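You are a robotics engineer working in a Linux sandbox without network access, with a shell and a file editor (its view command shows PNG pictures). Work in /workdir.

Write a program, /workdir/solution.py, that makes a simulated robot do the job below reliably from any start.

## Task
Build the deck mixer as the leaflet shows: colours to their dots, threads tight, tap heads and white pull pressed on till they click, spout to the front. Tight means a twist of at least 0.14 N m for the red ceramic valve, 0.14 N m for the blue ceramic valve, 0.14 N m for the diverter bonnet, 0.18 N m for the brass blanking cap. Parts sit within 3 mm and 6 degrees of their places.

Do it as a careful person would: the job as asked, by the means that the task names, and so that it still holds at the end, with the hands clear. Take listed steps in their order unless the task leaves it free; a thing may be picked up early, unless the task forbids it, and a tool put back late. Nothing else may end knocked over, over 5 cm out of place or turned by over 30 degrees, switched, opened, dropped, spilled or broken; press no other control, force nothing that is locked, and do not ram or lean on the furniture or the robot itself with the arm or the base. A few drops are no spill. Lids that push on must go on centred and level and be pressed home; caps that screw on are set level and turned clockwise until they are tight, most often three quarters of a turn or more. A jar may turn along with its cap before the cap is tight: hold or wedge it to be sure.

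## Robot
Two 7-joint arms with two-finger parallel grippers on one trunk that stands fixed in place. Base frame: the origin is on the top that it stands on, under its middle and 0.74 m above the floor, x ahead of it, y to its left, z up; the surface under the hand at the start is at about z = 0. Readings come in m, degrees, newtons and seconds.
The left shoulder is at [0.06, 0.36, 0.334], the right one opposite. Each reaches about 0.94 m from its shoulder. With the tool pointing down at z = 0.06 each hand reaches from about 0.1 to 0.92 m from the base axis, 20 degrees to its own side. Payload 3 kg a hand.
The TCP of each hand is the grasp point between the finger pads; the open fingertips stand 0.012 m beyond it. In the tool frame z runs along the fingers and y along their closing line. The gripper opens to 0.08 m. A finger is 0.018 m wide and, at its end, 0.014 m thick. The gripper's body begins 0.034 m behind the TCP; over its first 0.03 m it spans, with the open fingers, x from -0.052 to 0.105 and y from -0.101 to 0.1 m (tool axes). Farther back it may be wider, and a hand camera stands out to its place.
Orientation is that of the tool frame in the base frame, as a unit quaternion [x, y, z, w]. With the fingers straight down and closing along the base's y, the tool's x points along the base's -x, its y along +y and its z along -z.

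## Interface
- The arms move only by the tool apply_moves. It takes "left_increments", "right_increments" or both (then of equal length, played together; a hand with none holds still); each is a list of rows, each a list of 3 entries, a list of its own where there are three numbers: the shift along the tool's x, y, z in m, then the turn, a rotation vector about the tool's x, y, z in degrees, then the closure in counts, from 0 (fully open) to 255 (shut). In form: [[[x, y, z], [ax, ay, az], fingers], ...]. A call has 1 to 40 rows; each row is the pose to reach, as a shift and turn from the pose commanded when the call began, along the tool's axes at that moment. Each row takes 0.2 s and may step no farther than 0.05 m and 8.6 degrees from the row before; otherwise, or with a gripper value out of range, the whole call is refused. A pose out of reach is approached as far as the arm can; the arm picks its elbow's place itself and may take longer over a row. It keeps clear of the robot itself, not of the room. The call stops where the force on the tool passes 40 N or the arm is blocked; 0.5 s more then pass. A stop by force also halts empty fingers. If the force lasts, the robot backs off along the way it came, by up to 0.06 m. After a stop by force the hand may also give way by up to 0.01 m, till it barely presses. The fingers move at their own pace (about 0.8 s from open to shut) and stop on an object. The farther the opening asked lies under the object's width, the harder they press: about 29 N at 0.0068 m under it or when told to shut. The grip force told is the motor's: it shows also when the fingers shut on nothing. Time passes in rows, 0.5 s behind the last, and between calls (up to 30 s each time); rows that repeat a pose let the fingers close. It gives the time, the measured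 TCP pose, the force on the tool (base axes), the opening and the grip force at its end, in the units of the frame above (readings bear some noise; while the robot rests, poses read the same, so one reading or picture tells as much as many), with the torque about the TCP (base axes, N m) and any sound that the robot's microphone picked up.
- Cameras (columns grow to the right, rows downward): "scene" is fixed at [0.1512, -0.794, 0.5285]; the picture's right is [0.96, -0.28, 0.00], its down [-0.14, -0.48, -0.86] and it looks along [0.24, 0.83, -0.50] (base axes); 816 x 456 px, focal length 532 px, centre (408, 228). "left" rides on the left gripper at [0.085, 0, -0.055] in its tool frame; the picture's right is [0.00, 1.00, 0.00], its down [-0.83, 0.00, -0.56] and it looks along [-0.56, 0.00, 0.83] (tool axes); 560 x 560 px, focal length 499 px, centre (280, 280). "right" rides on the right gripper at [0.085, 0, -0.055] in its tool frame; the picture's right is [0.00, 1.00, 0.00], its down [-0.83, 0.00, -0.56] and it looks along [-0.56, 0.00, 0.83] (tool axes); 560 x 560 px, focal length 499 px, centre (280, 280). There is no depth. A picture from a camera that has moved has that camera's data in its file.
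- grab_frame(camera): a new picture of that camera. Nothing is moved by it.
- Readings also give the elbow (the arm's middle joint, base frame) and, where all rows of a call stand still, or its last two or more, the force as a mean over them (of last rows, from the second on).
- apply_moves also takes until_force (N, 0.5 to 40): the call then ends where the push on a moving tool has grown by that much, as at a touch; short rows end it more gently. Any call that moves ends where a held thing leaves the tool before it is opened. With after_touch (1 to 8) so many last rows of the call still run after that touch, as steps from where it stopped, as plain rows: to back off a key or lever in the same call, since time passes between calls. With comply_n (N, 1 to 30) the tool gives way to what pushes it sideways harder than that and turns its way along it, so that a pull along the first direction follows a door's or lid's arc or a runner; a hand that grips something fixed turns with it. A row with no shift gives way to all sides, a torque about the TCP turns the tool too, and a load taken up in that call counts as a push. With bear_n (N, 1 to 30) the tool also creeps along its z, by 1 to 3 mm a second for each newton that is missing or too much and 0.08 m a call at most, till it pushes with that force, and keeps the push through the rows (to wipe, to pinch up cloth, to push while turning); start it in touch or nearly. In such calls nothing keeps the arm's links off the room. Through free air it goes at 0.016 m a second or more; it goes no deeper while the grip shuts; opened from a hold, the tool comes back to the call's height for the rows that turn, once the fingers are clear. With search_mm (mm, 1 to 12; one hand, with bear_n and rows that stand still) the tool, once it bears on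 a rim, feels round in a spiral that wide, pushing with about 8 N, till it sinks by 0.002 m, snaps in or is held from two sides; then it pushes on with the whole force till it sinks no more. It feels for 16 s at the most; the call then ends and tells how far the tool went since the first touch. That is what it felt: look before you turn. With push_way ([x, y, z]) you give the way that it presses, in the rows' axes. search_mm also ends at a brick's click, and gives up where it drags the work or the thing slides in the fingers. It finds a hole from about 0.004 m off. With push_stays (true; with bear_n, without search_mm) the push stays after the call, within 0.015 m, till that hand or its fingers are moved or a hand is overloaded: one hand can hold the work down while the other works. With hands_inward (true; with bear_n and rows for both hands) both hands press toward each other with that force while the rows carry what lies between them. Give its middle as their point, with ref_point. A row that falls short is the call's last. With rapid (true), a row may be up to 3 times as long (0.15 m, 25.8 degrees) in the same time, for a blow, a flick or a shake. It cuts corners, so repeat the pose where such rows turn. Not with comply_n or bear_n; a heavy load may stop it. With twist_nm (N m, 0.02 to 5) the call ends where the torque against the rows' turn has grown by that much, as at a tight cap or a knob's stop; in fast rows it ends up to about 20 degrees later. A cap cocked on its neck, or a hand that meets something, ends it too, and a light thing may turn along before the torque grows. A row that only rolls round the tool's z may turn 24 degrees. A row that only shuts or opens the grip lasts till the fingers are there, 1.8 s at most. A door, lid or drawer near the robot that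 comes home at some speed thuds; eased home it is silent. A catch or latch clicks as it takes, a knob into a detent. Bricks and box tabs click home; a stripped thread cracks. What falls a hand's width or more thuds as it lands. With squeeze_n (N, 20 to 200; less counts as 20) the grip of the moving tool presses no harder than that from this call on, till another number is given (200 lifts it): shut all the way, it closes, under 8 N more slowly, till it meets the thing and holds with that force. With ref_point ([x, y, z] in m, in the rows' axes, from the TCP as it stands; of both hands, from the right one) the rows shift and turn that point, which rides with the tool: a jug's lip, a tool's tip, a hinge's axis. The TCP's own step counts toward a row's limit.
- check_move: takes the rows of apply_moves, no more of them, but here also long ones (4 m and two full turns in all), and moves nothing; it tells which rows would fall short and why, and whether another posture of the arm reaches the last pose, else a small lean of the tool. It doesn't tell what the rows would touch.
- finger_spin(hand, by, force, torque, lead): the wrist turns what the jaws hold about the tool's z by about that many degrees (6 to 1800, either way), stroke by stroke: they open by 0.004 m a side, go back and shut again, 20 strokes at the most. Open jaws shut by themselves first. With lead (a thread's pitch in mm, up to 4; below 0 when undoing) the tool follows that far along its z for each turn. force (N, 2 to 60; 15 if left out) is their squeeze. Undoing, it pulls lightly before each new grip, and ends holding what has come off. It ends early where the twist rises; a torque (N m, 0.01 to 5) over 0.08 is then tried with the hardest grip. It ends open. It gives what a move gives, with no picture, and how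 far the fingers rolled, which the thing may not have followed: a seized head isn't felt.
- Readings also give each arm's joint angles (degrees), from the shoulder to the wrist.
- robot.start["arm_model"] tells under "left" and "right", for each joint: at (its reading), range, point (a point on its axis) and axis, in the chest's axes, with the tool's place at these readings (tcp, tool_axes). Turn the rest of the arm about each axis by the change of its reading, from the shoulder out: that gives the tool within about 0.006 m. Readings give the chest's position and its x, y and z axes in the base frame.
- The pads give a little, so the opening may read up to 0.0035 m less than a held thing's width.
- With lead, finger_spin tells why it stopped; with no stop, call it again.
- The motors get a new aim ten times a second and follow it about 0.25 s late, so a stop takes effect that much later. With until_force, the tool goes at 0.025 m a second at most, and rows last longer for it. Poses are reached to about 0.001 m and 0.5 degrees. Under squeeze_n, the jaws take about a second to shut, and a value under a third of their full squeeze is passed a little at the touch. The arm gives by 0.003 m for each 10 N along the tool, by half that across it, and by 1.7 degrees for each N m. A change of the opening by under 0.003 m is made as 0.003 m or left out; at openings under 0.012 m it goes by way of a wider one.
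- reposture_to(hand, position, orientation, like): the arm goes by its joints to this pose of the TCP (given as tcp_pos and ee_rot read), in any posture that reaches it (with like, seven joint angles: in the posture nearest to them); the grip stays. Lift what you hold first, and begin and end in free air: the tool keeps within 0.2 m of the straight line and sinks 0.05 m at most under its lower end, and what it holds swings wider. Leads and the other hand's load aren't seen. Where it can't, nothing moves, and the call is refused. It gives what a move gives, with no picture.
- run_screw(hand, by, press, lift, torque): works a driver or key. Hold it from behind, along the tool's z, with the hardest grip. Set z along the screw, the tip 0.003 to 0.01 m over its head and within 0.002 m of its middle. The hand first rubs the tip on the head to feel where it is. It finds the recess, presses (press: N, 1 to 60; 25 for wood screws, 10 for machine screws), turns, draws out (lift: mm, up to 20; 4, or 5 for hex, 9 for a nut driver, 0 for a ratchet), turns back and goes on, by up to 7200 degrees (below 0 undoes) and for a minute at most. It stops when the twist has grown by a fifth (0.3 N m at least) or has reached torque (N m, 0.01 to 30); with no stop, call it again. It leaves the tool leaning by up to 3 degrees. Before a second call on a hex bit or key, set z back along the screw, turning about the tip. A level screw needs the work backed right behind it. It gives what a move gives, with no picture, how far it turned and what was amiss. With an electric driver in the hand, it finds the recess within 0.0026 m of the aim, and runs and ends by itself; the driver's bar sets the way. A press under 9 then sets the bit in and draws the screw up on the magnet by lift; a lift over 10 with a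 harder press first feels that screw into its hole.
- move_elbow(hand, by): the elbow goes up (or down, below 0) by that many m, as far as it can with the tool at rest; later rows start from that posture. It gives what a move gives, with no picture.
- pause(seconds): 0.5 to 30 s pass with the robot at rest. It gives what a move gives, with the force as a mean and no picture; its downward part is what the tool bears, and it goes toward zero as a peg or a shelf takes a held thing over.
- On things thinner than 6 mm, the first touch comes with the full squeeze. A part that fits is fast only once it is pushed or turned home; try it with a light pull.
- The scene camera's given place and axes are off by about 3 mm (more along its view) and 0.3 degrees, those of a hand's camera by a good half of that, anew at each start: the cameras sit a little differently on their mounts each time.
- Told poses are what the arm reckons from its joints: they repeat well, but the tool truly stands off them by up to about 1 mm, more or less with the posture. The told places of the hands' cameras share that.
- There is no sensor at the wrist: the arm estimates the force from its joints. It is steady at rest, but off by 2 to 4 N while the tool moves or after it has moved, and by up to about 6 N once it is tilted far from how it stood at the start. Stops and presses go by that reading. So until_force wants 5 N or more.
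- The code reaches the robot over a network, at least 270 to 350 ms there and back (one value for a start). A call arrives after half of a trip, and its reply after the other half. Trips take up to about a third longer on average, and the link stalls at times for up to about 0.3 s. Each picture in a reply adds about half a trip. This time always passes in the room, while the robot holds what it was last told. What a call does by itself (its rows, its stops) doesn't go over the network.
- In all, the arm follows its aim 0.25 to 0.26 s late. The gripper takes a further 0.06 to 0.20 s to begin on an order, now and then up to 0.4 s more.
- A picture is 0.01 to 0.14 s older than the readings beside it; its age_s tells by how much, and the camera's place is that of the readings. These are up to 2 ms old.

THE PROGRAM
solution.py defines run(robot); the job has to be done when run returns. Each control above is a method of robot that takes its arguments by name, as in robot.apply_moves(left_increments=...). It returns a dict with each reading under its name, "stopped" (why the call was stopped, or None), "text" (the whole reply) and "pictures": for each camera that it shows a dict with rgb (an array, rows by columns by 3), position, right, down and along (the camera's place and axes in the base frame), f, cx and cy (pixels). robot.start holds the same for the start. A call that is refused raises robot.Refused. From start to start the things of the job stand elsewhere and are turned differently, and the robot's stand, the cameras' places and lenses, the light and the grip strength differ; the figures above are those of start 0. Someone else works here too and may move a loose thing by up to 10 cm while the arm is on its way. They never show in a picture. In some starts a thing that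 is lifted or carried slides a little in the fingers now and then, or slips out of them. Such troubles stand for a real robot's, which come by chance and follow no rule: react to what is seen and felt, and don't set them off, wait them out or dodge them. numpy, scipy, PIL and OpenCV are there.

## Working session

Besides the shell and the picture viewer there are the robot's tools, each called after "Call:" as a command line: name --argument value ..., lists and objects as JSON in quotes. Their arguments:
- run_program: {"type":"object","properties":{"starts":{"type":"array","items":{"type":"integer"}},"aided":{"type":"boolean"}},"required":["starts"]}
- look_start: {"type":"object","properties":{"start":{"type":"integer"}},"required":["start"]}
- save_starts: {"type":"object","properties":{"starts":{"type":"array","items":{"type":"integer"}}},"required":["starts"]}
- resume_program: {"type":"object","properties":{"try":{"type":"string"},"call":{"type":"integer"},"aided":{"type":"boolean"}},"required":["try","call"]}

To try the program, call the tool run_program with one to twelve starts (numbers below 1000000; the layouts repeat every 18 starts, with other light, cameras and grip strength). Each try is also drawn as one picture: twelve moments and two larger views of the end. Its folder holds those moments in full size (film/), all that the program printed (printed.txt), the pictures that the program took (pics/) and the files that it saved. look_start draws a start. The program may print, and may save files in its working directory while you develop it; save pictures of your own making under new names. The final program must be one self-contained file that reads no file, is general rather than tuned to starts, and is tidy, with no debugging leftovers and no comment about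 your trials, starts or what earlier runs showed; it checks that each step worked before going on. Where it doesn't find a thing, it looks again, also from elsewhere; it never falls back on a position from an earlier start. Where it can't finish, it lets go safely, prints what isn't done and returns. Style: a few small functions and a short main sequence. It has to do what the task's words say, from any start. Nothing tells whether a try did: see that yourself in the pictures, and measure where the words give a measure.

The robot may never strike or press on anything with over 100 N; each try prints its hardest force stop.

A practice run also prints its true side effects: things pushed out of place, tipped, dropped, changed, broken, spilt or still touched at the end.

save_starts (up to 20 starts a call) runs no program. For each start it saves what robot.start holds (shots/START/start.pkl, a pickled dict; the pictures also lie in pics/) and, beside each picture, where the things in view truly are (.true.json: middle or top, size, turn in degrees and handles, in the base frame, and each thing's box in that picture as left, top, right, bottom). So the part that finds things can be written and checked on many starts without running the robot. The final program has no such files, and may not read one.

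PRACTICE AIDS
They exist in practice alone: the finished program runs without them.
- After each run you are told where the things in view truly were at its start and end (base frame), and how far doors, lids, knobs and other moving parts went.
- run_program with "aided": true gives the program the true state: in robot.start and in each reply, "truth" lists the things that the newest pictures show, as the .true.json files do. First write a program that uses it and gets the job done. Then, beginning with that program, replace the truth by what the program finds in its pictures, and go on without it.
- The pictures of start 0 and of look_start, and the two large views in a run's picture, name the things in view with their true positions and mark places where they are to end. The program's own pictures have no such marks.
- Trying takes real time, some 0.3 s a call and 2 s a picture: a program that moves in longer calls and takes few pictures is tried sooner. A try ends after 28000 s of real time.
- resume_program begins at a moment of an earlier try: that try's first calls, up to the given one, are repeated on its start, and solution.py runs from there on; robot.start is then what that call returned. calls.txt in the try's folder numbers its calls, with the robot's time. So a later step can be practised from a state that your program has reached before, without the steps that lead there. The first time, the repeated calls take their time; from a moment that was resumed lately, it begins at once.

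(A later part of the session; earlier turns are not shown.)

Call:
run_program --starts '[184,185,186,192,196,197,180,181,182,183,187,188]'

```text
start 184: the program ran to its end; ended at 2342 s after 1190 calls; force stops 0; side effects: none; picture: runs/036_start184/film.png
truly, at the start (base frame, m): chrome mixer body middle [0.266, -0.045, 0.034], turned -90.0 degrees; black seat seal middle [0.179, 0.165, 0.011], turned -172.0 degrees; chrome shroud middle [0.264, 0.159, 0.025], turned 33.0 degrees; black seat seal middle [0.205, -0.23, 0.011], turned -90.0 degrees; chrome shroud middle [0.389, -0.282, 0.025], turned 15.0 degrees; diverter piston middle [0.375, -0.101, 0.028], turned -24.0 degrees; green check valve middle [0.405, -0.209, 0.018], turned 37.0 degrees; swivel spout middle [0.341, -0.35, 0.068], turned -90.0 degrees; red ceramic valve middle [0.328, -0.463, 0.013], turned 151.0 degrees; red tap head middle [0.28, 0.24, 0.019], turned -90.0 degrees; blue ceramic valve middle [0.183, 0.301, 0.019], turned 126.0 degrees; blue tap head middle [0.205, -0.365, 0.019], turned -90.0 degrees; diverter bonnet middle [0.447, 0.226, 0.012], turned 116.0 degrees; white diverter pull middle [0.385, 0.24, 0.015], turned -176.0 degrees; brass blanking cap middle [0.365, 0.039, 0.017], turned 42.0 degrees; mixer leaflet middle [0.559, -0.05, 0.133], turned -89.0 degrees
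truly, at the end (base frame, m): chrome mixer body middle [0.267, -0.045, 0.034], turned -91.0 degrees; chrome shroud middle [0.252, 0.055, 0.055], turned -27.0 degrees; chrome shroud middle [0.248, -0.145, 0.055], turned 134.0 degrees; diverter piston middle [0.292, -0.009, 0.057], turned 79.0 degrees; swivel spout middle [0.201, -0.044, 0.098], turned -91.0 degrees; red tap head middle [0.252, 0.055, 0.092], turned 180.0 degrees; blue tap head middle [0.249, -0.145, 0.091], turned 101.0 degrees; diverter bonnet middle [0.293, -0.009, 0.052], turned 111.0 degrees; white diverter pull middle [0.292, -0.009, 0.08], turned 154.0 degrees; brass blanking cap middle [0.292, -0.081, 0.053], turned 159.0 degrees
blue tap head: the fingers do not get to their place
The mixer is built.

start 185: the program ran to its end; ended at 1715 s after 982 calls; force stops 0; side effects: none; picture: runs/036_start185/film.png
truly, at the start (base frame, m): chrome mixer body middle [0.316, 0.005, 0.034], turned -90.0 degrees; black seat seal middle [0.279, 0.209, 0.011], turned 57.0 degrees; chrome shroud middle [0.178, 0.221, 0.019], turned -13.0 degrees; black seat seal middle [0.255, -0.18, 0.011], turned -90.0 degrees; chrome shroud middle [0.44, -0.425, 0.019], turned 71.0 degrees; diverter piston middle [0.43, 0.124, 0.028], turned -109.0 degrees; green check valve middle [0.407, -0.106, 0.018], turned 81.0 degrees; swivel spout middle [0.391, -0.3, 0.068], turned -90.0 degrees; red ceramic valve middle [0.252, -0.389, 0.013], turned -111.0 degrees; red tap head middle [0.33, 0.29, 0.019], turned -90.0 degrees; blue ceramic valve middle [0.182, 0.3, 0.013], turned -100.0 degrees; blue tap head middle [0.255, -0.315, 0.019], turned -90.0 degrees; diverter bonnet middle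 [0.384, 0.436, 0.008], turned -112.0 degrees; white diverter pull middle [0.415, 0.31, 0.015], turned -90.0 degrees; brass blanking cap middle [0.453, -0.005, 0.017], turned -75.0 degrees; mixer leaflet middle [0.605, 0.0, 0.133], turned -91.0 degrees
truly, at the end (base frame, m): chrome mixer body middle [0.316, 0.006, 0.034], turned -90.0 degrees; chrome shroud middle [0.301, 0.106, 0.055], turned -133.0 degrees; chrome shroud middle [0.299, -0.094, 0.055], turned 116.0 degrees; swivel spout middle [0.251, 0.007, 0.099], turned -91.0 degrees; red tap head middle [0.301, 0.106, 0.091], turned -150.0 degrees; blue tap head middle [0.299, -0.094, 0.091], turned 30.0 degrees; diverter bonnet middle [0.342, 0.042, 0.052], turned -155.0 degrees; white diverter pull middle [0.343, 0.042, 0.08], turned -120.0 degrees; brass blanking cap middle [0.342, -0.03, 0.053], turned -118.0 degrees
The mixer is built.

start 186: the program ran to its end; ended at 2255 s after 1228 calls; force stops 0; side effects: none; picture: runs/036_start186/film.png
truly, at the start (base frame, m): chrome mixer body middle [0.266, 0.055, 0.034], turned -90.0 degrees; black seat seal middle [0.123, 0.235, 0.005], turned 73.0 degrees; chrome shroud middle [0.201, 0.267, 0.025], turned 179.0 degrees; black seat seal middle [0.205, -0.13, 0.011], turned -90.0 degrees; chrome shroud middle [0.28, -0.145, 0.025], turned -90.0 degrees; diverter piston middle [0.325, 0.223, 0.028], turned -15.0 degrees; green check valve middle [0.382, 0.091, 0.018], turned -147.0 degrees; swivel spout middle [0.341, -0.25, 0.068], turned -90.0 degrees; red ceramic valve middle [0.205, -0.195, 0.029], turned -90.0 degrees; red tap head middle [0.28, 0.34, 0.019], turned -90.0 degrees; blue ceramic valve middle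 [0.177, 0.359, 0.019], turned -45.0 degrees; blue tap head middle [0.205, -0.265, 0.019], turned -90.0 degrees; diverter bonnet middle [0.461, 0.326, 0.008], turned 75.0 degrees; white diverter pull middle [0.365, 0.36, 0.015], turned -90.0 degrees; brass blanking cap middle [0.409, -0.123, 0.017], turned -26.0 degrees; mixer leaflet middle [0.557, 0.009, 0.133], turned -89.0 degrees
truly, at the end (base frame, m): chrome mixer body middle [0.266, 0.055, 0.034], turned -91.0 degrees; chrome shroud middle [0.251, 0.156, 0.055], turned 59.0 degrees; chrome shroud middle [0.249, -0.046, 0.055], turned -60.0 degrees; swivel spout middle [0.201, 0.055, 0.098], turned -91.0 degrees; red tap head middle [0.251, 0.155, 0.091], turned 147.0 degrees; blue tap head middle [0.249, -0.045, 0.091], turned 19.0 degrees; diverter bonnet middle [0.292, 0.09, 0.052], turned 57.0 degrees; white diverter pull middle [0.292, 0.091, 0.08], turned -149.0 degrees; brass blanking cap middle [0.292, 0.018, 0.053], turned -70.0 degrees
blue ceramic valve: it slipped out of the fingers
chrome shroud: it slipped out of the fingers
blue tap head: it slipped out of the fingers
The mixer is built.

start 192: the program ran to its end; ended at 2333 s after 1254 calls; force stops 0; side effects: none; picture: runs/036_start192/film.png
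truly, at the start (base frame, m): chrome mixer body middle [0.266, -0.045, 0.034], turned -90.0 degrees; black seat seal middle [0.164, 0.127, 0.011], turned -123.0 degrees; chrome shroud middle [0.227, 0.14, 0.025], turned 36.0 degrees; black seat seal middle [0.205, -0.23, 0.011], turned -90.0 degrees; chrome shroud middle [0.28, -0.245, 0.025], turned -90.0 degrees; diverter piston middle [0.431, -0.173, 0.028], turned -25.0 degrees; green check valve middle [0.31, 0.114, 0.018], turned 18.0 degrees; swivel spout middle [0.341, -0.35, 0.068], turned -90.0 degrees; red ceramic valve middle [0.205, -0.295, 0.029], turned -90.0 degrees; red tap head middle [0.28, 0.24, 0.019], turned -90.0 degrees; blue ceramic valve middle [0.195, 0.297, 0.019], turned -124.0 degrees; blue tap head middle [0.205, -0.365, 0.019], turned -90.0 degrees; diverter bonnet middle [0.283, 0.372, 0.008], turned -142.0 degrees; white diverter pull middle [0.365, 0.26, 0.015], turned -90.0 degrees; brass blanking cap middle [0.401, -0.064, 0.017], turned -158.0 degrees; mixer leaflet middle [0.56, -0.045, 0.133], turned -90.0 degrees
truly, at the end (base frame, m): chrome mixer body middle [0.265, -0.045, 0.034], turned -91.0 degrees; chrome shroud middle [0.25, 0.055, 0.055], turned -39.0 degrees; chrome shroud middle [0.247, -0.145, 0.055], turned -1.0 degrees; diverter piston middle [0.291, -0.009, 0.057], turned -11.0 degrees; swivel spout middle [0.2, -0.046, 0.099], turned -89.0 degrees; red tap head middle [0.25, 0.055, 0.091], turned 180.0 degrees; blue tap head middle [0.247, -0.145, 0.091], turned 127.0 degrees; diverter bonnet middle [0.291, -0.01, 0.052], turned 80.0 degrees; white diverter pull middle [0.291, -0.009, 0.08], turned -128.0 degrees; brass blanking cap middle [0.29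, -0.082, 0.053], turned -152.0 degrees
red ceramic valve: it slipped out of the fingers
white diverter pull: the white diverter pull is not where it was
The mixer is built.

start 196: the program ran to its end; ended at 1950 s after 1051 calls; force stops 0; side effects: none; picture: runs/036_start196/film.png
truly, at the start (base frame, m): chrome mixer body middle [0.317, -0.195, 0.034], turned -90.0 degrees; black seat seal middle [0.187, -0.579, 0.005], turned -58.0 degrees; chrome shroud middle [0.352, -0.611, 0.019], turned -37.0 degrees; diverter piston middle [0.472, -0.007, 0.028], turned 109.0 degrees; green check valve middle [0.404, -0.2, 0.018], turned -95.0 degrees; swivel spout middle [0.391, -0.5, 0.068], turned -90.0 degrees; red ceramic valve middle [0.255, -0.445, 0.029], turned -90.0 degrees; red tap head middle [0.33, 0.09, 0.019], turned -90.0 degrees; blue tap head middle [0.255, -0.515, 0.019], turned -90.0 degrees; diverter bonnet middle [0.44, 0.233, 0.008], turned 145.0 degrees; white diverter pull middle [0.415, 0.12, 0.015], turned -27.0 degrees; brass blanking cap middle [0.463, -0.162, 0.017], turned 17.0 degrees; mixer leaflet middle [0.613, -0.198, 0.133], turned -93.0 degrees; green parts board middle [0.345, -0.195, 0.015], turned -90.0 degrees
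truly, at the end (base frame, m): chrome mixer body middle [0.316, -0.194, 0.034], turned -91.0 degrees; chrome shroud middle [0.301, -0.094, 0.055], turned 149.0 degrees; chrome shroud middle [0.298, -0.294, 0.055], turned 83.0 degrees; diverter piston middle [0.342, -0.159, 0.057], turned 154.0 degrees; swivel spout middle [0.25, -0.194, 0.098], turned -91.0 degrees; red tap head middle [0.301, -0.094, 0.091], turned -77.0 degrees; blue tap head middle [0.298, -0.294, 0.091], turned 106.0 degrees; diverter bonnet middle [0.342, -0.158, 0.052], turned 166.0 degrees; white diverter pull middle [0.342, -0.159, 0.08], turned -11.0 degrees; brass blanking cap middle [0.341, -0.23, 0.053], turned 6.0 degrees
The mixer is built.

start 197: the program ran to its end; ended at 2205 s after 1185 calls; force stops 0; side effects: none; picture: runs/036_start197/film.png
truly, at the start (base frame, m): chrome mixer body middle [0.307, -0.106, 0.034], turned -89.0 degrees; black seat seal middle [0.188, 0.089, 0.009], turned 62.0 degrees; chrome shroud middle [0.317, 0.094, 0.025], turned -89.0 degrees; black seat seal middle [0.249, -0.292, 0.011], turned -89.0 degrees; chrome shroud middle [0.494, -0.398, 0.022], turned 94.0 degrees; diverter piston middle [0.501, 0.011, 0.015], turned -101.0 degrees; green check valve middle [0.493, -0.3, 0.007], turned 105.0 degrees; swivel spout middle [0.388, -0.409, 0.068], turned -89.0 degrees; red ceramic valve middle [0.251, -0.357, 0.029], turned -89.0 degrees; red tap head middle [0.315, 0.179, 0.019], turned -89.0 degrees; blue ceramic valve middle [0.197, 0.191, 0.019], turned -107.0 degrees; blue tap head middle [0.252, -0.427, 0.019], turned -89.0 degrees; diverter bonnet middle [0.327, 0.344, 0.008], turned 21.0 degrees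; white diverter pull middle [0.399, 0.201, 0.015], turned -89.0 degrees; brass blanking cap middle [0.444, -0.059, 0.017], turned 163.0 degrees; mixer leaflet middle [0.612, -0.041, 0.133], turned -87.0 degrees
truly, at the end (base frame, m): chrome mixer body middle [0.306, -0.105, 0.034], turned -90.0 degrees; chrome shroud middle [0.289, -0.006, 0.055], turned -44.0 degrees; chrome shroud middle [0.29, -0.205, 0.055], turned 18.0 degrees; swivel spout middle [0.24, -0.106, 0.098], turned -89.0 degrees; red tap head middle [0.289, -0.005, 0.091], turned -149.0 degrees; blue tap head middle [0.29, -0.205, 0.091], turned 148.0 degrees; diverter bonnet middle [0.331, -0.069, 0.052], turned -54.0 degrees; white diverter pull middle [0.331, -0.07, 0.08], turned -75.0 degrees; brass blanking cap middle [0.332, -0.141, 0.053], turned 164.0 degrees
The mixer is built.

start 180: the program ran to its end; ended at 1849 s after 1027 calls; force stops 0; side effects: none; picture: runs/036_start180/film.png
truly, at the start (base frame, m): chrome mixer body middle [0.313, -0.037, 0.034], turned -91.0 degrees; black seat seal middle [0.228, 0.186, 0.011], turned 30.0 degrees; chrome shroud middle [0.329, 0.163, 0.025], turned -91.0 degrees; black seat seal middle [0.25, -0.221, 0.011], turned -91.0 degrees; chrome shroud middle [0.325, -0.237, 0.025], turned -91.0 degrees; diverter piston middle [0.413, 0.024, 0.028], turned 55.0 degrees; green check valve middle [0.468, -0.153, 0.018], turned 166.0 degrees; swivel spout middle [0.384, -0.343, 0.068], turned -91.0 degrees; red ceramic valve middle [0.249, -0.286, 0.029], turned -91.0 degrees; red tap head middle [0.33, 0.248, 0.019], turned -91.0 degrees; blue ceramic valve middle [0.214, 0.287, 0.019], turned 116.0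 degrees; blue tap head middle [0.248, -0.356, 0.019], turned -91.0 degrees; diverter bonnet middle [0.484, 0.224, 0.014], turned 77.0 degrees; white diverter pull middle [0.415, 0.267, 0.015], turned -91.0 degrees; brass blanking cap middle [0.429, -0.109, 0.017], turned 95.0 degrees; mixer leaflet middle [0.603, -0.093, 0.133], turned -90.0 degrees
truly, at the end (base frame, m): chrome mixer body middle [0.313, -0.037, 0.034], turned -91.0 degrees; chrome shroud middle [0.298, 0.063, 0.055], turned -162.0 degrees; chrome shroud middle [0.295, -0.137, 0.055], turned -61.0 degrees; diverter piston middle [0.339, -0.002, 0.057], turned 127.0 degrees; swivel spout middle [0.247, -0.036, 0.098], turned -91.0 degrees; red tap head middle [0.298, 0.063, 0.091], turned 179.0 degrees; blue tap head middle [0.295, -0.137, 0.091], turned 119.0 degrees; diverter bonnet middle [0.339, -0.001, 0.052], turned 92.0 degrees; white diverter pull middle [0.339, -0.002, 0.08], turned -91.0 degrees; brass blanking cap middle [0.338, -0.073, 0.053], turned 67.0 degrees
chrome shroud: the chrome shroud is not where it was
The mixer is built.

start 181: the program ran to its end; ended at 1833 s after 987 calls; force stops 1, the hardest at 57 N; side effects: none; picture: runs/036_start181/film.png
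truly, at the start (base frame, m): chrome mixer body middle [0.323, -0.082, 0.034], turned -90.0 degrees; black seat seal middle [0.347, 0.147, 0.011], turned 179.0 degrees; chrome shroud middle [0.082, 0.092, 0.019], turned 80.0 degrees; black seat seal middle [0.263, -0.267, 0.011], turned -90.0 degrees; chrome shroud middle [0.429, -0.483, 0.019], turned -18.0 degrees; diverter piston middle [0.454, 0.098, 0.028], turned 134.0 degrees; green check valve middle [0.472, -0.028, 0.018], turned 95.0 degrees; swivel spout middle [0.4, -0.386, 0.068], turned -90.0 degrees; red ceramic valve middle [0.264, -0.332, 0.029], turned -90.0 degrees; blue ceramic valve middle [0.104, 0.183, 0.013], turned -152.0 degrees; blue tap head middle [0.264, -0.402, 0.019], turned -90.0 degrees; diverter bonnet middle [0.467, 0.216, 0.014], turned -88.0 degrees; white diverter pull middle [0.417, 0.176, 0.015], turned 40.0 degrees; brass blanking cap middle [0.458, -0.122, 0.017], turned -154.0 degrees; mixer leaflet middle [0.61, -0.095, 0.133], turned -90.0 degrees; green parts board middle [0.352, -0.081, 0.015], turned -90.0 degrees
truly, at the end (base frame, m): chrome mixer body middle [0.324, -0.082, 0.034], turned -90.0 degrees; chrome shroud middle [0.308, 0.018, 0.055], turned -130.0 degrees; chrome shroud middle [0.307, -0.182, 0.055], turned -105.0 degrees; diverter piston middle [0.35, -0.046, 0.057], turned 174.0 degrees; swivel spout middle [0.259, -0.082, 0.098], turned -90.0 degrees; red tap head middle [0.308, 0.018, 0.091], turned -147.0 degrees; blue tap head middle [0.308, -0.182, 0.091], turned 91.0 degrees; diverter bonnet middle [0.35, -0.046, 0.052], turned -75.0 degrees; white diverter pull middle [0.35, -0.046, 0.08], turned 70.0 degrees; brass blanking cap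 middle [0.35, -0.118, 0.053], turned -149.0 degrees
red tap head: the red tap head is not where it was
The mixer is built.

start 182: the program ran to its end; ended at 2118 s after 1162 calls; force stops 0; side effects: none; picture: runs/036_start182/film.png
truly, at the start (base frame, m): chrome mixer body middle [0.314, -0.093, 0.034], turned -89.0 degrees; chrome shroud middle [0.347, 0.103, 0.025], turned -62.0 degrees; black seat seal middle [0.256, -0.279, 0.011], turned -89.0 degrees; chrome shroud middle [0.413, -0.522, 0.019], turned -168.0 degrees; diverter piston middle [0.401, -0.037, 0.028], turned 119.0 degrees; green check valve middle [0.458, -0.149, 0.018], turned 4.0 degrees; swivel spout middle [0.394, -0.397, 0.068], turned -89.0 degrees; red ceramic valve middle [0.234, -0.481, 0.013], turned 69.0 degrees; red tap head middle [0.323, 0.192, 0.019], turned -89.0 degrees; blue ceramic valve middle [0.179, 0.167, 0.012], turned -106.0 degrees; blue tap head middle [0.258, -0.414, 0.019], turned -89.0 degrees; diverter bonnet middle [0.319, 0.266, 0.012], turned 9.0 degrees; white diverter pull middle [0.408, 0.213, 0.015], turned -89.0 degrees; brass blanking cap middle [0.465, -0.269, 0.017], turned 173.0 degrees; mixer leaflet middle [0.618, -0.1, 0.133], turned -90.0 degrees
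truly, at the end (base frame, m): chrome mixer body middle [0.313, -0.091, 0.034], turned -90.0 degrees; chrome shroud middle [0.297, 0.009, 0.055], turned -62.0 degrees; chrome shroud middle [0.298, -0.19, 0.055], turned -123.0 degrees; diverter piston middle [0.339, -0.055, 0.057], turned 119.0 degrees; swivel spout middle [0.248, -0.091, 0.098], turned -89.0 degrees; red tap head middle [0.296, 0.009, 0.091], turned -134.0 degrees; blue tap head middle [0.298, -0.191, 0.091], turned 58.0 degrees; diverter bonnet middle [0.339, -0.055, 0.052], turned 138.0 degrees; white diverter pull middle [0.339, -0.055, 0.08], turned -75.0 degrees; brass blanking cap middle [0.339, -0.127, 0.053], turned -168.0 degrees
blue ceramic valve: the fingers do not get to their place
brass blanking cap: the brass blanking cap is not where it was
The mixer is built.

start 183: the program ran to its end; ended at 2350 s after 1262 calls; force stops 0; side effects: none; picture: runs/036_start183/film.png
truly, at the start (base frame, m): chrome mixer body middle [0.317, -0.195, 0.034], turned -90.0 degrees; black seat seal middle [0.22, -0.046, 0.011], turned -122.0 degrees; chrome shroud middle [0.095, -0.056, 0.019], turned 87.0 degrees; black seat seal middle [0.19, -0.576, 0.005], turned 2.0 degrees; chrome shroud middle [0.502, -0.509, 0.022], turned -84.0 degrees; diverter piston middle [0.465, -0.281, 0.028], turned -125.0 degrees; green check valve middle [0.388, -0.107, 0.018], turned 90.0 degrees; swivel spout middle [0.391, -0.5, 0.068], turned -90.0 degrees; red ceramic valve middle [0.319, -0.579, 0.013], turned 14.0 degrees; red tap head middle [0.33, 0.09, 0.019], turned -90.0 degrees; blue ceramic valve middle [0.267, 0.093, 0.019], turned 11.0 degrees; blue tap head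 middle [0.255, -0.515, 0.019], turned -90.0 degrees; diverter bonnet middle [0.507, 0.205, 0.008], turned 17.0 degrees; white diverter pull middle [0.415, 0.11, 0.015], turned -90.0 degrees; brass blanking cap middle [0.415, -0.415, 0.017], turned -90.0 degrees; mixer leaflet middle [0.61, -0.202, 0.133], turned -90.0 degrees
truly, at the end (base frame, m): chrome mixer body middle [0.314, -0.194, 0.034], turned -91.0 degrees; chrome shroud middle [0.298, -0.094, 0.055], turned -142.0 degrees; chrome shroud middle [0.297, -0.294, 0.055], turned -151.0 degrees; swivel spout middle [0.249, -0.195, 0.099], turned -90.0 degrees; red tap head middle [0.299, -0.094, 0.091], turned -45.0 degrees; blue tap head middle [0.297, -0.294, 0.091], turned 73.0 degrees; diverter bonnet middle [0.34, -0.158, 0.052], turned 31.0 degrees; white diverter pull middle [0.34, -0.159, 0.08], turned -75.0 degrees; brass blanking cap middle [0.339, -0.23, 0.053], turned -77.0 degrees
black seat seal: the black seat seal is not where it was
blue tap head: it slipped out of the fingers
The mixer is built.

start 187: the program ran to its end; ended at 1976 s after 1071 calls; force stops 0; side effects: none; picture: runs/036_start187/film.png
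truly, at the start (base frame, m): chrome mixer body middle [0.316, -0.045, 0.034], turned -90.0 degrees; black seat seal middle [0.255, 0.165, 0.011], turned 176.0 degrees; black seat seal middle [0.255, -0.23, 0.011], turned -90.0 degrees; chrome shroud middle [0.33, -0.245, 0.025], turned -90.0 degrees; diverter piston middle [0.399, -0.171, 0.028], turned -7.0 degrees; green check valve middle [0.482, 0.042, 0.018], turned -158.0 degrees; swivel spout middle [0.391, -0.35, 0.068], turned -90.0 degrees; red ceramic valve middle [0.298, -0.421, 0.013], turned -97.0 degrees; red tap head middle [0.33, 0.24, 0.019], turned -90.0 degrees; blue ceramic valve middle [0.265, 0.227, 0.019], turned 172.0 degrees; blue tap head middle [0.255, -0.365, 0.019], turned -90.0 degrees; diverter bonnet middle [0.468, 0.227, 0.014], turned -81.0 degrees; white diverter pull middle [0.415, 0.26, 0.015], turned -90.0 degrees; brass blanking cap middle [0.403, 0.059, 0.017], turned -39.0 degrees; mixer leaflet middle [0.617, -0.067, 0.133], turned -90.0 degrees; green parts board middle [0.345, -0.045, 0.015], turned -90.0 degrees
truly, at the end (base frame, m): chrome mixer body middle [0.315, -0.045, 0.034], turned -91.0 degrees; chrome shroud middle [0.301, 0.055, 0.055], turned -155.0 degrees; chrome shroud middle [0.296, -0.145, 0.055], turned 0.0 degrees; diverter piston middle [0.342, -0.01, 0.057], turned 67.0 degrees; swivel spout middle [0.25, -0.045, 0.098], turned -91.0 degrees; red tap head middle [0.301, 0.055, 0.091], turned -180.0 degrees; blue tap head middle [0.297, -0.145, 0.091], turned 73.0 degrees; diverter bonnet middle [0.342, -0.01, 0.052], turned -68.0 degrees; white diverter pull middle [0.342, -0.01, 0.08], turned -75.0 degrees; brass blanking cap middle [0.34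, -0.082, 0.053], turned 95.0 degrees
The mixer is built.

start 188: the program ran to its end; ended at 1774 s after 971 calls; force stops 0; side effects: none; picture: runs/036_start188/film.png
truly, at the start (base frame, m): chrome mixer body middle [0.316, -0.095, 0.034], turned -90.0 degrees; chrome shroud middle [0.314, 0.129, 0.025], turned -6.0 degrees; black seat seal middle [0.255, -0.28, 0.011], turned -90.0 degrees; chrome shroud middle [0.362, -0.518, 0.019], turned 51.0 degrees; diverter piston middle [0.39, -0.118, 0.028], turned 16.0 degrees; green check valve middle [0.478, -0.314, 0.018], turned 76.0 degrees; swivel spout middle [0.391, -0.4, 0.068], turned -90.0 degrees; red ceramic valve middle [0.255, -0.345, 0.029], turned -90.0 degrees; red tap head middle [0.33, 0.19, 0.019], turned -90.0 degrees; blue ceramic valve middle [0.255, 0.155, 0.029], turned -90.0 degrees; blue tap head middle [0.255, -0.415, 0.019], turned -90.0 degrees; diverter bonnet middle [0.322, 0.251, 0.014], turned -32.0 degrees; white diverter pull middle [0.429, 0.203, 0.015], turned 141.0 degrees; brass blanking cap middle [0.441, -0.092, 0.017], turned -87.0 degrees; mixer leaflet middle [0.622, -0.072, 0.133], turned -90.0 degrees; green parts board middle [0.345, -0.095, 0.015], turned -90.0 degrees
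truly, at the end (base frame, m): chrome mixer body middle [0.316, -0.094, 0.034], turned -91.0 degrees; chrome shroud middle [0.301, 0.006, 0.055], turned -80.0 degrees; chrome shroud middle [0.299, -0.194, 0.055], turned 155.0 degrees; diverter piston middle [0.342, -0.059, 0.057], turned 16.0 degrees; swivel spout middle [0.25, -0.093, 0.098], turned -91.0 degrees; red tap head middle [0.301, 0.006, 0.091], turned -135.0 degrees; blue tap head middle [0.298, -0.194, 0.091], turned 60.0 degrees; diverter bonnet middle [0.342, -0.058, 0.052], turned -152.0 degrees; white diverter pull middle [0.342, -0.059, 0.08], turned 154.0 degrees; brass blanking cap middle [0.341, -0.13, 0.053], turned -109.0 degrees
truly, parts that move: boot dryer key slides from 0 (shut) to 4 (open) mm: -0 at the start, -0 to -0 on the way, -0 at the end
The mixer is built.
```

```bash
cd /workdir; cat dev/screws.sh; for r in runs/036_start*; do echo "== $r"; tail -1 $r/trace.txt; grep -c "snap" $r/trace.txt; grep -E "twist_borne ->" $r/trace.txt | awk '{printf "%s ", $3}'; echo; grep TROUBLE $r/trace.txt | grep -E '!! (take|close_in|check|insert|press|screw|put_down|reach|inspect|drive)' | cut -c1-140; done
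```

```text
for f in "$@"; do echo "== $f"; python3 - $f <<'PY'
import sys, re
on = False
for l in open(sys.argv[1] + '/trace.txt'):
    s = l.strip()
    if s.startswith('screw ') and '->' not in s: on = True; print(s); line = ''; prev = None
    elif on and (s.startswith('screw ->') or s.startswith('!! screw')): on = False; print('   ', line, s)
    elif on:
        m = re.search(r"(twist_nm|squeeze_n).*yaw (\S+) F.*Tz (\S+) w (\S+) g (\S+)\s*(\w*)", s)
        if m and m[1] == 'squeeze_n': prev = m
        elif m: line += ' [%.0f %s>%s w%.1f/%.1f%s]' % ((float(prev[2]) - float(m[2])) % 360, prev[3], m[3], float(prev[4]) * 1000, float(m[4]) * 1000, ' S' if m[6] else '')
        elif s.startswith('twist_borne'): line += ' B=' + s.split()[2][:5]
        elif s.startswith('pic'):
            b = re.search(r"body', (\[.*?\]), \[.*?\], (\S+),", s); line += ' body %s %s' % (b[1], b[2]) if b else ''
        elif s.startswith('reach'): line += s[8:]
PY
done
== runs/036_start180
END clock 1848.8 calls 973 pics 131 cpu 182 real 2237
3
0.032 0.594 0.52 0.052 0.014 0.324 0.42 0.06 0.084 0.21 0.408 -0.026 0.136 0.288 0.22 0.34 
      !! take TROUBLE the chrome shroud is not where it was
== runs/036_start181
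END clock 1833.2 calls 930 pics 135 cpu 189 real 2175
3
0.434 0.34 0.248 0.634 0.112 0.24 0.41 0.104 0.152 0.24 0.22 
      !! take TROUBLE the red tap head is not where it was
== runs/036_start182
END clock 2117.5 calls 1093 pics 164 cpu 293 real 2513
3
0.382 0.342 0.29 0.646 0.384 0.408 0.258 0.19 0.326 
        !! close_in TROUBLE the fingers do not get to their place
      !! take TROUBLE the fingers do not get to their place
      !! take TROUBLE the brass blanking cap is not where it was
== runs/036_start183
END clock 2350.2 calls 1187 pics 173 cpu 331 real 2742
3
0.024 0.604 0.726 0.37 0.602 -0.028 0.382 0.342 0.128 0.26 0.204 0.188 0.34 
      !! take TROUBLE the black seat seal is not where it was
      !! reach TROUBLE it slipped out of the fingers
    !! insert TROUBLE it slipped out of the fingers
== runs/036_start184
END clock 2341.9 calls 1111 pics 146 cpu 421 real 2818
3
0.21 0.594 -0.044 0.758 0.756 0.338 0.438 0.166 -0.05 0.168 0.182 0.306 0.448 
        !! close_in TROUBLE the fingers do not get to their place
      !! take TROUBLE the fingers do not get to their place
== runs/036_start185
END clock 1714.5 calls 921 pics 119 cpu 200 real 2044
3
0.014 0.538 0.608 0.2 0.294 0.046 0.206 0.318 0.118 0.252 0.468 
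== runs/036_start186
END clock 2255.1 calls 1161 pics 178 cpu 347 real 2693
3
0.096 0.388 0.534 0.042 0.318 0.512 -0.032 0.146 0.33 0.314 0.114 0.234 0.34 
      !! take TROUBLE it slipped out of the fingers
      !! take TROUBLE it slipped out of the fingers
      !! take TROUBLE it slipped out of the fingers
== runs/036_start187
END clock 1975.7 calls 1007 pics 126 cpu 222 real 2384
3
0.656 0.544 0.054 -0.044 0.568 0.526 0.014 0.344 0.204 0.122 0.042 0.132 0.21 0.398 0.378 
== runs/036_start188
END clock 1773.7 calls 916 pics 111 cpu 168 real 2089
3
0.048 0.562 0.426 0.116 0.168 0.624 0.342 -0.05 0.048 0.038 0.19 0.22 0.012 0.26 0.24 
== runs/036_start192
END clock 2333.2 calls 1178 pics 166 cpu 439 real 2815
3
-0.004 0.682 0.662 0.032 0.636 0.65 -0.04 0.07 0.038 0.074 0.244 0.28 0.078 0.302 0.24 
      !! take TROUBLE it slipped out of the fingers
      !! take TROUBLE the white diverter pull is not where it was
== runs/036_start196
END clock 1949.6 calls 984 pics 123 cpu 251 real 2367
3
0.56 0.528 0.22 0.438 0.148 0.352 0.286 0.01 0.176 0.244 0.33 
== runs/036_start197
END clock 2205.1 calls 1109 pics 139 cpu 274 real 2558
3
0.176 0.506 0.478 0.296 0.61 0.08 0.386 0.558 0.112 0.308 0.366 
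```

```bash
cd /workdir; grep -nE "passed|force on the tool (pass|reach|exceed|went)|blocked| [4-9][0-9](\.[0-9])? N" runs/036_start181/trace.txt | cut -c1-420 | head; echo; grep -n "stopped" runs/036_start181/calls.txt | grep -v asked | head; head -5 runs/036_start181/calls.txt
```

```text
852:          t1374 r apply {'bear_n': 8, 'search_mm': 3} [ 307.4 -182.6   74.2] yaw 0.3 F [ 1.9  2.2 -1. ] Tz 0.17 w 0.0441 g 22.8 stopped in row 5 (right hand): the force on the tool passed its limit at 57 N (the readings are from after the the right tool went since the first touch: [-0.0008, -0.0002, -0.0001]

1 1.4 s apply_moves
2 2.5 s apply_moves
3 4.8 s reposture_to
4 6.9 s reposture_to
5 8.2 s apply_moves
```

View /workdir/runs/036_start181/film.png

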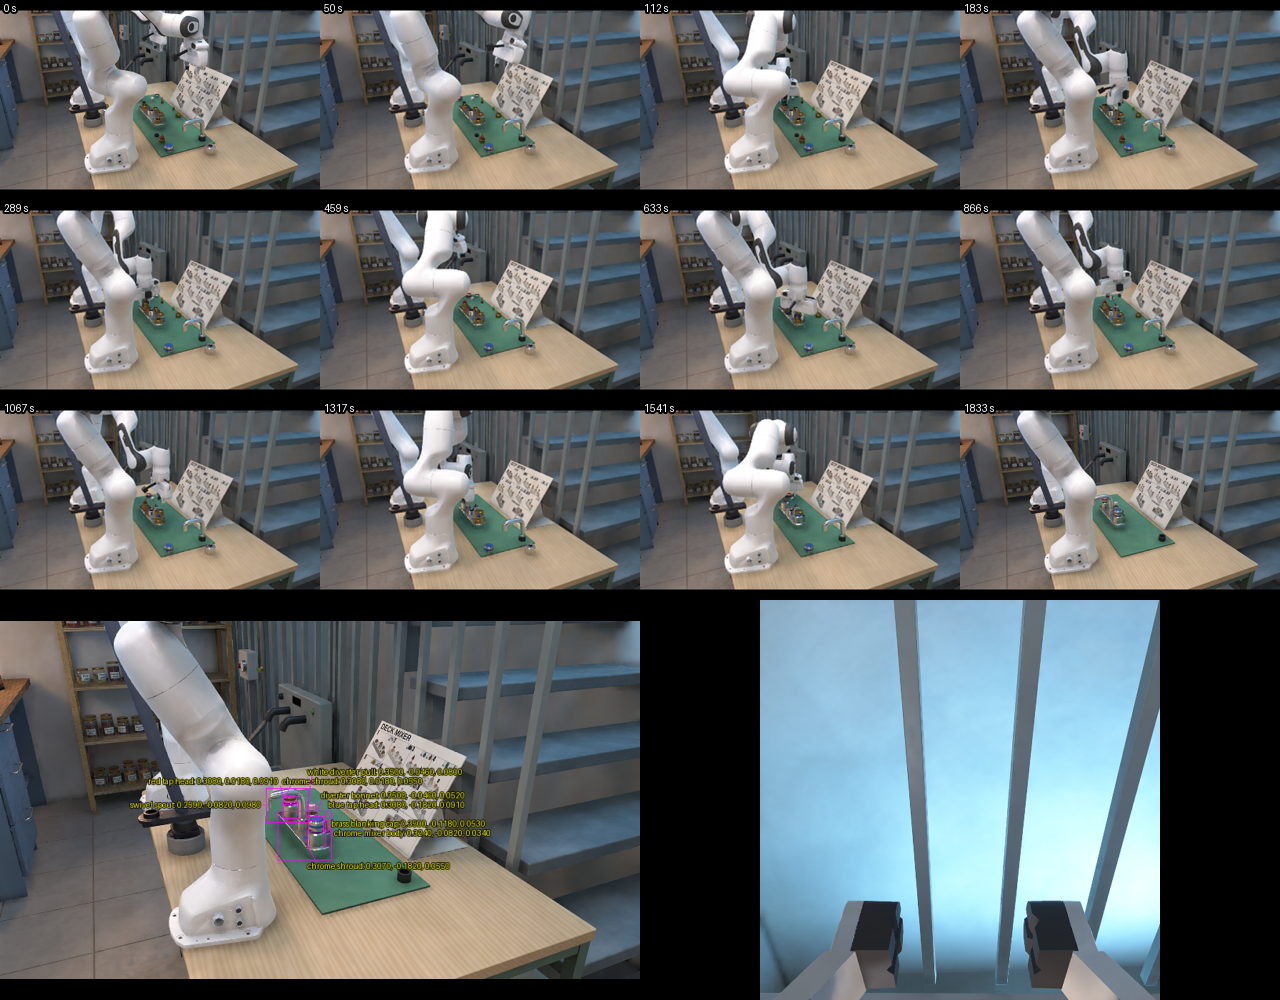

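```bash
cd /workdir; sed -n 825,870p runs/036_start181/trace.txt | grep -vE '^\s+met' | cut -c1-330; echo; grep -n "search_mm" runs/03[26]_*/trace.txt | cut -c1-330
```

```text
        check_grip right <chrome shroud foot [-0.9 -0.2 33.4] mid [-0.8 -0.3 14.9] tilt 179.5 hd -45> t1347
              pic 77 t1347 []
          in_fingers -> <chrome shroud foot [-0.4  0.2 32.5] mid [-0.3  0.1 14. ] tilt 179.5 hd -45> cpu 0.3
      take -> right cpu 1.5
    fetch -> right cpu 2.5
    insert right chrome shroud@(0, -100) t1347
      reach -> <c0 right p [ 307.1 -182.3   73.9] yaw -0 lean 0> [-18. -32.  68. 169.  54.  38.  -1.] cpu 0.8
      check_grip right t1359
            pic 78 t1359 []
        in_fingers -> <chrome shroud foot [-0.1  0.1 33.1] mid [-0.  -0.  14.6] tilt 179.5 hd -45> cpu 0.1
      check_body right t1359
            pic 79 t1359 []
        relocate_body -> True body [307.8274 -82.0609   0.7519] yaw -0.10 met 0.68 cpu 0.4
          t1363 r apply {'until_force': 12} [ 307.4 -182.   130.2] yaw 0.1 F [ 0.9  0.9 -0.5] Tz 0.13 w 0.0445 g 25.2  
          t1372 r apply {'until_force': 8} [ 308.2 -182.4   74.3] yaw 0.2 F [0.4 1.5 0.8] Tz 0.2 w 0.0441 g 22.7 stopped in row 37 (right hand): the force on the tool changed by as much as was asked; the commanded pose now  
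          t1374 r apply {'bear_n': 8, 'search_mm': 3} [ 307.4 -182.6   74.2] yaw 0.3 F [ 1.9  2.2 -1. ] Tz 0.17 w 0.0441 g 22.8 stopped in row 5 (right hand): the force on the tool passed its limit at 57 N (the readings are from after the the right tool went since the first touch: [-0.0008, -0.0002, -0.0001]
      check_grip right t1376
            pic 80 t1376 []
        in_fingers -> <chrome shroud foot [-0.4  0.2 38. ] mid [-0.3  0.1 19.5] tilt 179.5 hd -45> cpu 0.1
      check_body right t1376
            pic 81 t1376 []
        relocate_body -> True body [307.899  -82.0501   1.004 ] yaw -0.11 met 0.68 cpu 0.4
          t1380 r apply {'until_force': 12} [ 307.7 -182.6  134.2] yaw 0.3 F [ 0.8  1.7 -0.2] Tz 0.28 w 0.0441 g 22.6  
          t1388 r apply {'until_force': 8} [ 307.3 -181.7   74.3] yaw -0.2 F [0.7 1.  0.6] Tz 0.15 w 0.0441 g 22.4 stopped in row 38 (right hand): the force on the tool changed by as much as was asked; the commanded pose now  
    inspect right chrome shroud@(0, -100) t1392
          pic 82 t1392 []
      on_site 1 views chrome shroud@(0, -100) t1392
        relocate_body -> True body [307.7072 -82.2229   0.8737] yaw -0.00 met 0.67 cpu 0.4
        colour_share -> 0.7546 met 0.75 cpu 0.1
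        colour_share -> 0.7423 met 0.76 cpu 0.0

runs/032_start142/trace.txt:1200:          t1937 l apply {'bear_n': 8, 'search_mm': 3} [ 343.4 -158.7   65.3] yaw 0.6 F [-1.2  0.5  0.5] Tz 0.01 w 0.0345 g 27.7 stopped in row 5 (left hand): it sank and bears again, or is held from two sides; the commanded pose is now th the left tool went since the first touch: [-0.0004, 0.0004
runs/032_start142/trace.txt:1423:          t2441 l apply {'bear_n': 8, 'search_mm': 3} [300.8 -93.5  69.6] yaw 0.1 F [-0.6  2.2  1.3] Tz 0.02 w 0.0458 g 29.2 stopped in row 5 (left hand): it sank and bears again, or is held from two sides; the commanded pose is now th the left tool went since the first touch: [-0.001, 0.0015, -0
runs/032_start142/trace.txt:1651:          t2762 l apply {'bear_n': 8, 'search_mm': 3} [ 300.1 -294.5  104.7] yaw -14.9 F [-0.1  4.4  0.2] Tz 0.1 w 0.0409 g 26.0 stopped in row 5 (left hand): it sank and bears again, or is held from two sides; the commanded pose is now th the left tool went since the first touch: [0.0002, 0.0006
runs/032_start148/trace.txt:959:          t1738 r apply {'bear_n': 8, 'search_mm': 3} [251.5  57.3 104.6] yaw 14.7 F [-0.7  0.7  0. ] Tz -0.04 w 0.0408 g 28.2 stopped in row 5 (right hand): it sank and bears again, or is held from two sides; the commanded pose is now t the right tool went since the first touch: [0.0002, -0.0001,
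runs/032_start148/trace.txt:1335:          t2610 l apply {'bear_n': 8, 'search_mm': 3} [ 249.9 -143.2  105. ] yaw -14.9 F [ 0.3  1.  -0.7] Tz 0.1 w 0.041 g 27.8 stopped in row 5 (left hand): it sank and bears again, or is held from two sides; the commanded pose is now th the left tool went since the first touch: [0.0004, 0.0, -0
runs/032_start148/trace.txt:1413:          t2688 r apply {'bear_n': 8, 'search_mm': 3} [292.4  -7.   87.7] yaw 0.3 F [0.  0.  0.7] Tz 0.13 w 0.0211 g 27.5 stopped in row 5 (right hand): it sank and bears again, or is held from two sides; the commanded pose is now t the right tool went since the first touch: [0.0004, -0.0005, -0.
runs/032_start149/trace.txt:1081:          t1734 l apply {'bear_n': 8, 'search_mm': 3} [300.7 -95.2 104.8] yaw -0.3 F [1.  0.9 0.3] Tz 0.11 w 0.0416 g 25.9 stopped in row 5 (left hand): it sank and bears again, or is held from two sides; the commanded pose is now th the left tool went since the first touch: [0.0005, 0.0004, -0.0
runs/032_start149/trace.txt:1159:          t1818 r apply {'bear_n': 8, 'search_mm': 3} [344.6  38.9  88.4] yaw 0.1 F [-0.9  0.   2.9] Tz 0.16 w 0.0209 g 26.1 stopped in row 5 (right hand): it sank and bears again, or is held from two sides; the commanded pose is now t the right tool went since the first touch: [0.0013, -0.0022, 
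runs/032_start150/trace.txt:124:          t190 r apply {'bear_n': 8, 'search_mm': 3} [250.5 156.   63.8] yaw 15.4 F [ 1.2 -5.   2.1] Tz 0.02 w 0.0201 g 25.1 stopped in row 5 (right hand): it sank and bears again, or is held from two sides; the commanded pose is now t the right tool went since the first touch: [0.0002, 0.0001, -0
runs/032_start150/trace.txt:1175:          t2084 l apply {'bear_n': 8, 'search_mm': 3} [250.8 -45.1 109.2] yaw -30.3 F [ 1.1 -0.2 -0.5] Tz -0.06 w 0.0408 g 24.3 stopped in row 5 (left hand): it sank and bears again, or is held from two sides; the commanded pose is now th the left tool went since the first touch: [0.0005, 0.0001,
runs/032_start168/trace.txt:1157:          t2106 l apply {'bear_n': 8, 'search_mm': 3} [249.  -45.9 106. ] yaw -0.1 F [-0.5 -0.9  0.9] Tz 0.17 w 0.041 g 26.4 stopped in row 5 (left hand): it sank and bears again, or is held from two sides; the commanded pose is now th the left tool went since the first touch: [0.0, 0.0007, -0.00
runs/036_start180/trace.txt:439:          t742 l apply {'bear_n': 8, 'search_mm': 3} [343.   -0.3  69.5] yaw 0.0 F [ 0.  -0.2 -0.6] Tz 0.03 w 0.0081 g 28.7 stopped in row 5 (left hand): it sank and bears again, or is held from two sides; the commanded pose is now th the left tool went since the first touch: [0.0021, 0.0019, -0.0
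runs/036_start180/trace.txt:1020:          t1677 l apply {'bear_n': 8, 'search_mm': 3} [ 295.5 -136.8  106.1] yaw -0.3 F [ 0.5 -0.4  1. ] Tz 0.07 w 0.0409 g 27.3 stopped in row 5 (left hand): it sank and bears again, or is held from two sides; the commanded pose is now th the left tool went since the first touch: [-0.0004, 0.000
runs/036_start181/trace.txt:531:          t789 l apply {'bear_n': 8, 'search_mm': 3} [ 348.4 -118.2   64.8] yaw 0.6 F [-1.2  0.9  1.7] Tz 0.01 w 0.0129 g 27.5 stopped in row 5 (left hand): it sank and bears again, or is held from two sides; the commanded pose is now th the left tool went since the first touch: [-0.0013, 0.0, -0.
runs/036_start181/trace.txt:588:          t850 l apply {'bear_n': 8, 'search_mm': 3} [350.1 -45.4  65.4] yaw -0.0 F [-3.2 -4.1  5.1] Tz 0.13 w 0.0346 g 26.2  the left tool went since the first touch: [0.001, 0.0003, -0.0022]
runs/036_start181/trace.txt:852:          t1374 r apply {'bear_n': 8, 'search_mm': 3} [ 307.4 -182.6   74.2] yaw 0.3 F [ 1.9  2.2 -1. ] Tz 0.17 w 0.0441 g 22.8 stopped in row 5 (right hand): the force on the tool passed its limit at 57 N (the readings are from after the the right tool went since the first touch: [-0.0008, -0.000
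runs/036_start182/trace.txt:1154:          t1784 r apply {'bear_n': 8, 'search_mm': 3} [296.5   9.3 106.7] yaw 0.1 F [ 1.4 -0.7  0.2] Tz 0.15 w 0.0414 g 25.7 stopped in row 5 (right hand): it sank and bears again, or is held from two sides; the commanded pose is now t the right tool went since the first touch: [-0.0004, -0.0006,
runs/036_start182/trace.txt:1264:          t1940 l apply {'bear_n': 8, 'search_mm': 3} [ 299.  -190.5  104.7] yaw -0.5 F [-0.4  1.2  1.1] Tz -0.03 w 0.041 g 24.8 stopped in row 5 (left hand): it sank and bears again, or is held from two sides; the commanded pose is now th the left tool went since the first touch: [0.0011, -0.000
runs/036_start184/trace.txt:996:          t1720 r apply {'bear_n': 8, 'search_mm': 3} [251.8  56.  105.2] yaw -0.0 F [-1.2 -0.4  1.1] Tz 0.12 w 0.0414 g 27.3 stopped in row 5 (right hand): it sank and bears again, or is held from two sides; the commanded pose is now t the right tool went since the first touch: [0.0004, 0.0002, -
runs/036_start184/trace.txt:1180:          t2142 l apply {'bear_n': 8, 'search_mm': 3} [ 248.5 -144.6  106.3] yaw -15.2 F [-1.1 -1.9  0.3] Tz 0.15 w 0.041 g 27.6 stopped in row 5 (left hand): it sank and bears again, or is held from two sides; the commanded pose is now th the left tool went since the first touch: [-0.0002, 0.000
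runs/036_start185/trace.txt:951:          t1455 r apply {'bear_n': 8, 'search_mm': 3} [301.6 106.  106.1] yaw 14.9 F [1.6 1.3 1.5] Tz 0.1 w 0.041 g 29.2 stopped in row 5 (right hand): it sank and bears again, or is held from two sides; the commanded pose is now t the right tool went since the first touch: [-0.0004, -0.0008, -0.0
runs/036_start186/trace.txt:1119:          t1826 r apply {'bear_n': 8, 'search_mm': 3} [249.7 154.2 111.1] yaw 0.2 F [-2.3 -0.5  1.5] Tz -0.07 w 0.0406 g 33.1 stopped in row 5 (right hand): it sank and bears again, or is held from two sides; the commanded pose is now t the right tool went since the first touch: [-0.0002, -0.0007
runs/036_start186/trace.txt:1268:          t2063 l apply {'bear_n': 8, 'search_mm': 3} [250.7 -45.9 105.7] yaw -14.6 F [-0.6 -1.6  0.6] Tz 0.03 w 0.0408 g 32.7 stopped in row 5 (left hand): it sank and bears again, or is held from two sides; the commanded pose is now th the left tool went since the first touch: [0.0003, 0.0007, 
runs/036_start187/trace.txt:899:          t1608 r apply {'bear_n': 8, 'search_mm': 3} [301.3  55.   68.8] yaw 0.2 F [-1.  -0.6  0.6] Tz 0.0 w 0.0455 g 27.2 stopped in row 5 (right hand): it sank and bears again, or is held from two sides; the commanded pose is now t the right tool went since the first touch: [-0.0008, -0.001, -0
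runs/036_start192/trace.txt:1194:          t2018 l apply {'bear_n': 8, 'search_mm': 3} [ 247.  -144.6  104.5] yaw -0.2 F [-1.1 -0.4  0.8] Tz -0.12 w 0.0414 g 24.8 stopped in row 5 (left hand): it sank and bears again, or is held from two sides; the commanded pose is now th the left tool went since the first touch: [-0.0003, 0.00
runs/036_start196/trace.txt:640:          t934 l apply {'bear_n': 8, 'search_mm': 3} [ 342.  -158.1   65.1] yaw -0.5 F [0.8 0.3 1.6] Tz 0.04 w 0.0343 g 27.0 stopped in row 5 (left hand): it sank and bears again, or is held from two sides; the commanded pose is now th the left tool went since the first touch: [-0.0007, 0.0003, -0
runs/036_start196/trace.txt:1018:          t1621 l apply {'bear_n': 8, 'search_mm': 3} [300.6 -93.7 104.6] yaw 0.1 F [0.  0.4 0.9] Tz -0.21 w 0.0407 g 25.6 stopped in row 5 (left hand): it sank and bears again, or is held from two sides; the commanded pose is now th the left tool went since the first touch: [0.0007, -0.0004, -0.
runs/036_start197/trace.txt:1208:          t2025 l apply {'bear_n': 8, 'search_mm': 3} [ 292.4 -205.1  104.2] yaw -0.8 F [-0.9 -0.9 -1.1] Tz 0.08 w 0.041 g 30.1 stopped in row 5 (left hand): it sank and bears again, or is held from two sides; the commanded pose is now th the left tool went since the first touch: [0.0005, 0.0003,
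```

```bash
cd /workdir; for s in 182 184; do n=$(grep -n "close_in TROUBLE" runs/036_start$s/trace.txt | head -1 | cut -d: -f1); sed -n "$((n-22)),$((n+3))p" runs/036_start$s/trace.txt | grep -vE '^\s+met' | cut -c1-330; echo; done
```

```text
        colour_share -> 0.8311 met 0.82 cpu 0.0
        colour_share -> 0.473 met 0.30 cpu 0.0
        colour_share -> 0.2703 met 0.22 cpu 0.0
      on_site -> <red ceramic valve foot [ -0.1 100.3  45.6] mid [  0.2 100.3  68.1] tilt 0.7 hd -1> cpu 0.4
    inspect -> <red ceramic valve foot [ -0.1 100.3  45.6] mid [  0.2 100.3  68.1] tilt 0.7 hd -1> cpu 0.5
carry_out -> True cpu 28.3
carry_out 3 blue ceramic valve@(0, -100) t454
  place blue ceramic valve@(0, -100) t454
    fetch blue ceramic valve@(0, -100) t454
      fitting_costs -> {'left': 1.0, 'right': 262.4171} cpu 0.9
      take <blue ceramic valve foot [197.3 160.9  21.6] mid [177.7 167.3  12.6] tilt 113.4 hd 162> {'left': 1.0, 'right': 262.4171} t454
        reach -> <c600 right p [179.  166.9  13.2] yaw 162 lean 0> [ 66.  25.  10. 129. -10.  26. -78.] cpu 0.5
            pic 36 t471 []
            pic 37 t473 []
            pic 38 t477 []
        seen_closely -> <blue ceramic valve foot [197.6 159.4  21.6] mid [177.9 166.   12.8] tilt 113.0 hd 161> cpu 0.6
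              t484 r apply {'until_force': 10} [178.7 165.8  18.2] yaw 161.4 F [ 3.  -0.1 -0.1] Tz 0.12 w 0.0426 g 0.1  
              t486 r apply {'until_force': 10} [178.8 165.8  18. ] yaw 161.4 F [ 2.6 -0.6  0.2] Tz 0.13 w 0.0422 g 0.1 stopped in row 4 (right hand): the force on the tool changed by as much as was asked; the commanded pose now l 
        !! close_in TROUBLE the fingers do not get to their place
      !! take TROUBLE the fingers do not get to their place
    !! fetch TROUBLE the fingers do not get to their place
  !! place TROUBLE the fingers do not get to their place

    fetch blue tap head@(0, -100) t1745
      fitting_costs -> {'left': 1.0, 'right': 276.9957} cpu 1.0
      take <blue tap head foot [ 205.6 -366.     6. ] mid [ 205.6 -366.    19.5] tilt 0.0 hd 0> {'left': 1.0, 'right': 276.9957} t1745
        reach -> <c312 left p [ 205.6 -366.    28. ] yaw 165 lean 12> [  45.   72.   55.   63.  -44.   72. -103.] cpu 8.0
            pic 100 t1776 []
        seen_closely -> <blue tap head foot [ 203.9 -363.     6. ] mid [ 203.9 -363.    19.5] tilt 0.0 hd 0> cpu 0.4
      take <blue tap head foot [ 203.9 -363.     6. ] mid [ 203.9 -363.    19.5] tilt 0.0 hd 0> {'left': 1.0, 'right': 276.9957} t1776
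        reach -> <c413 left p [ 203.9 -363.    28. ] yaw -150 lean 12> [ 40.  63.  49.  81. -40.  52. -56.] cpu 8.2
            pic 101 t1794 []
        seen_closely -> <blue tap head foot [ 203.3 -363.6    6. ] mid [ 203.3 -363.6   19.5] tilt 0.0 hd 0> cpu 0.3
              t1798 l apply {'until_force': 10} [ 204.1 -363.    31.6] yaw -150.2 F [-0.6 -1.9  0.2] Tz 0.22 w 0.0566 g 0.0  
              t1800 l apply {'until_force': 10} [ 204.1 -363.8   30.9] yaw -150.1 F [-0.3 -1.5 -0.4] Tz 0.23 w 0.0566 g 0.1  
        !! close_in TROUBLE the fingers do not get to their place
      !! take TROUBLE the fingers do not get to their place
    !! fetch TROUBLE the fingers do not get to their place
  !! place TROUBLE the fingers do not get to their place
```

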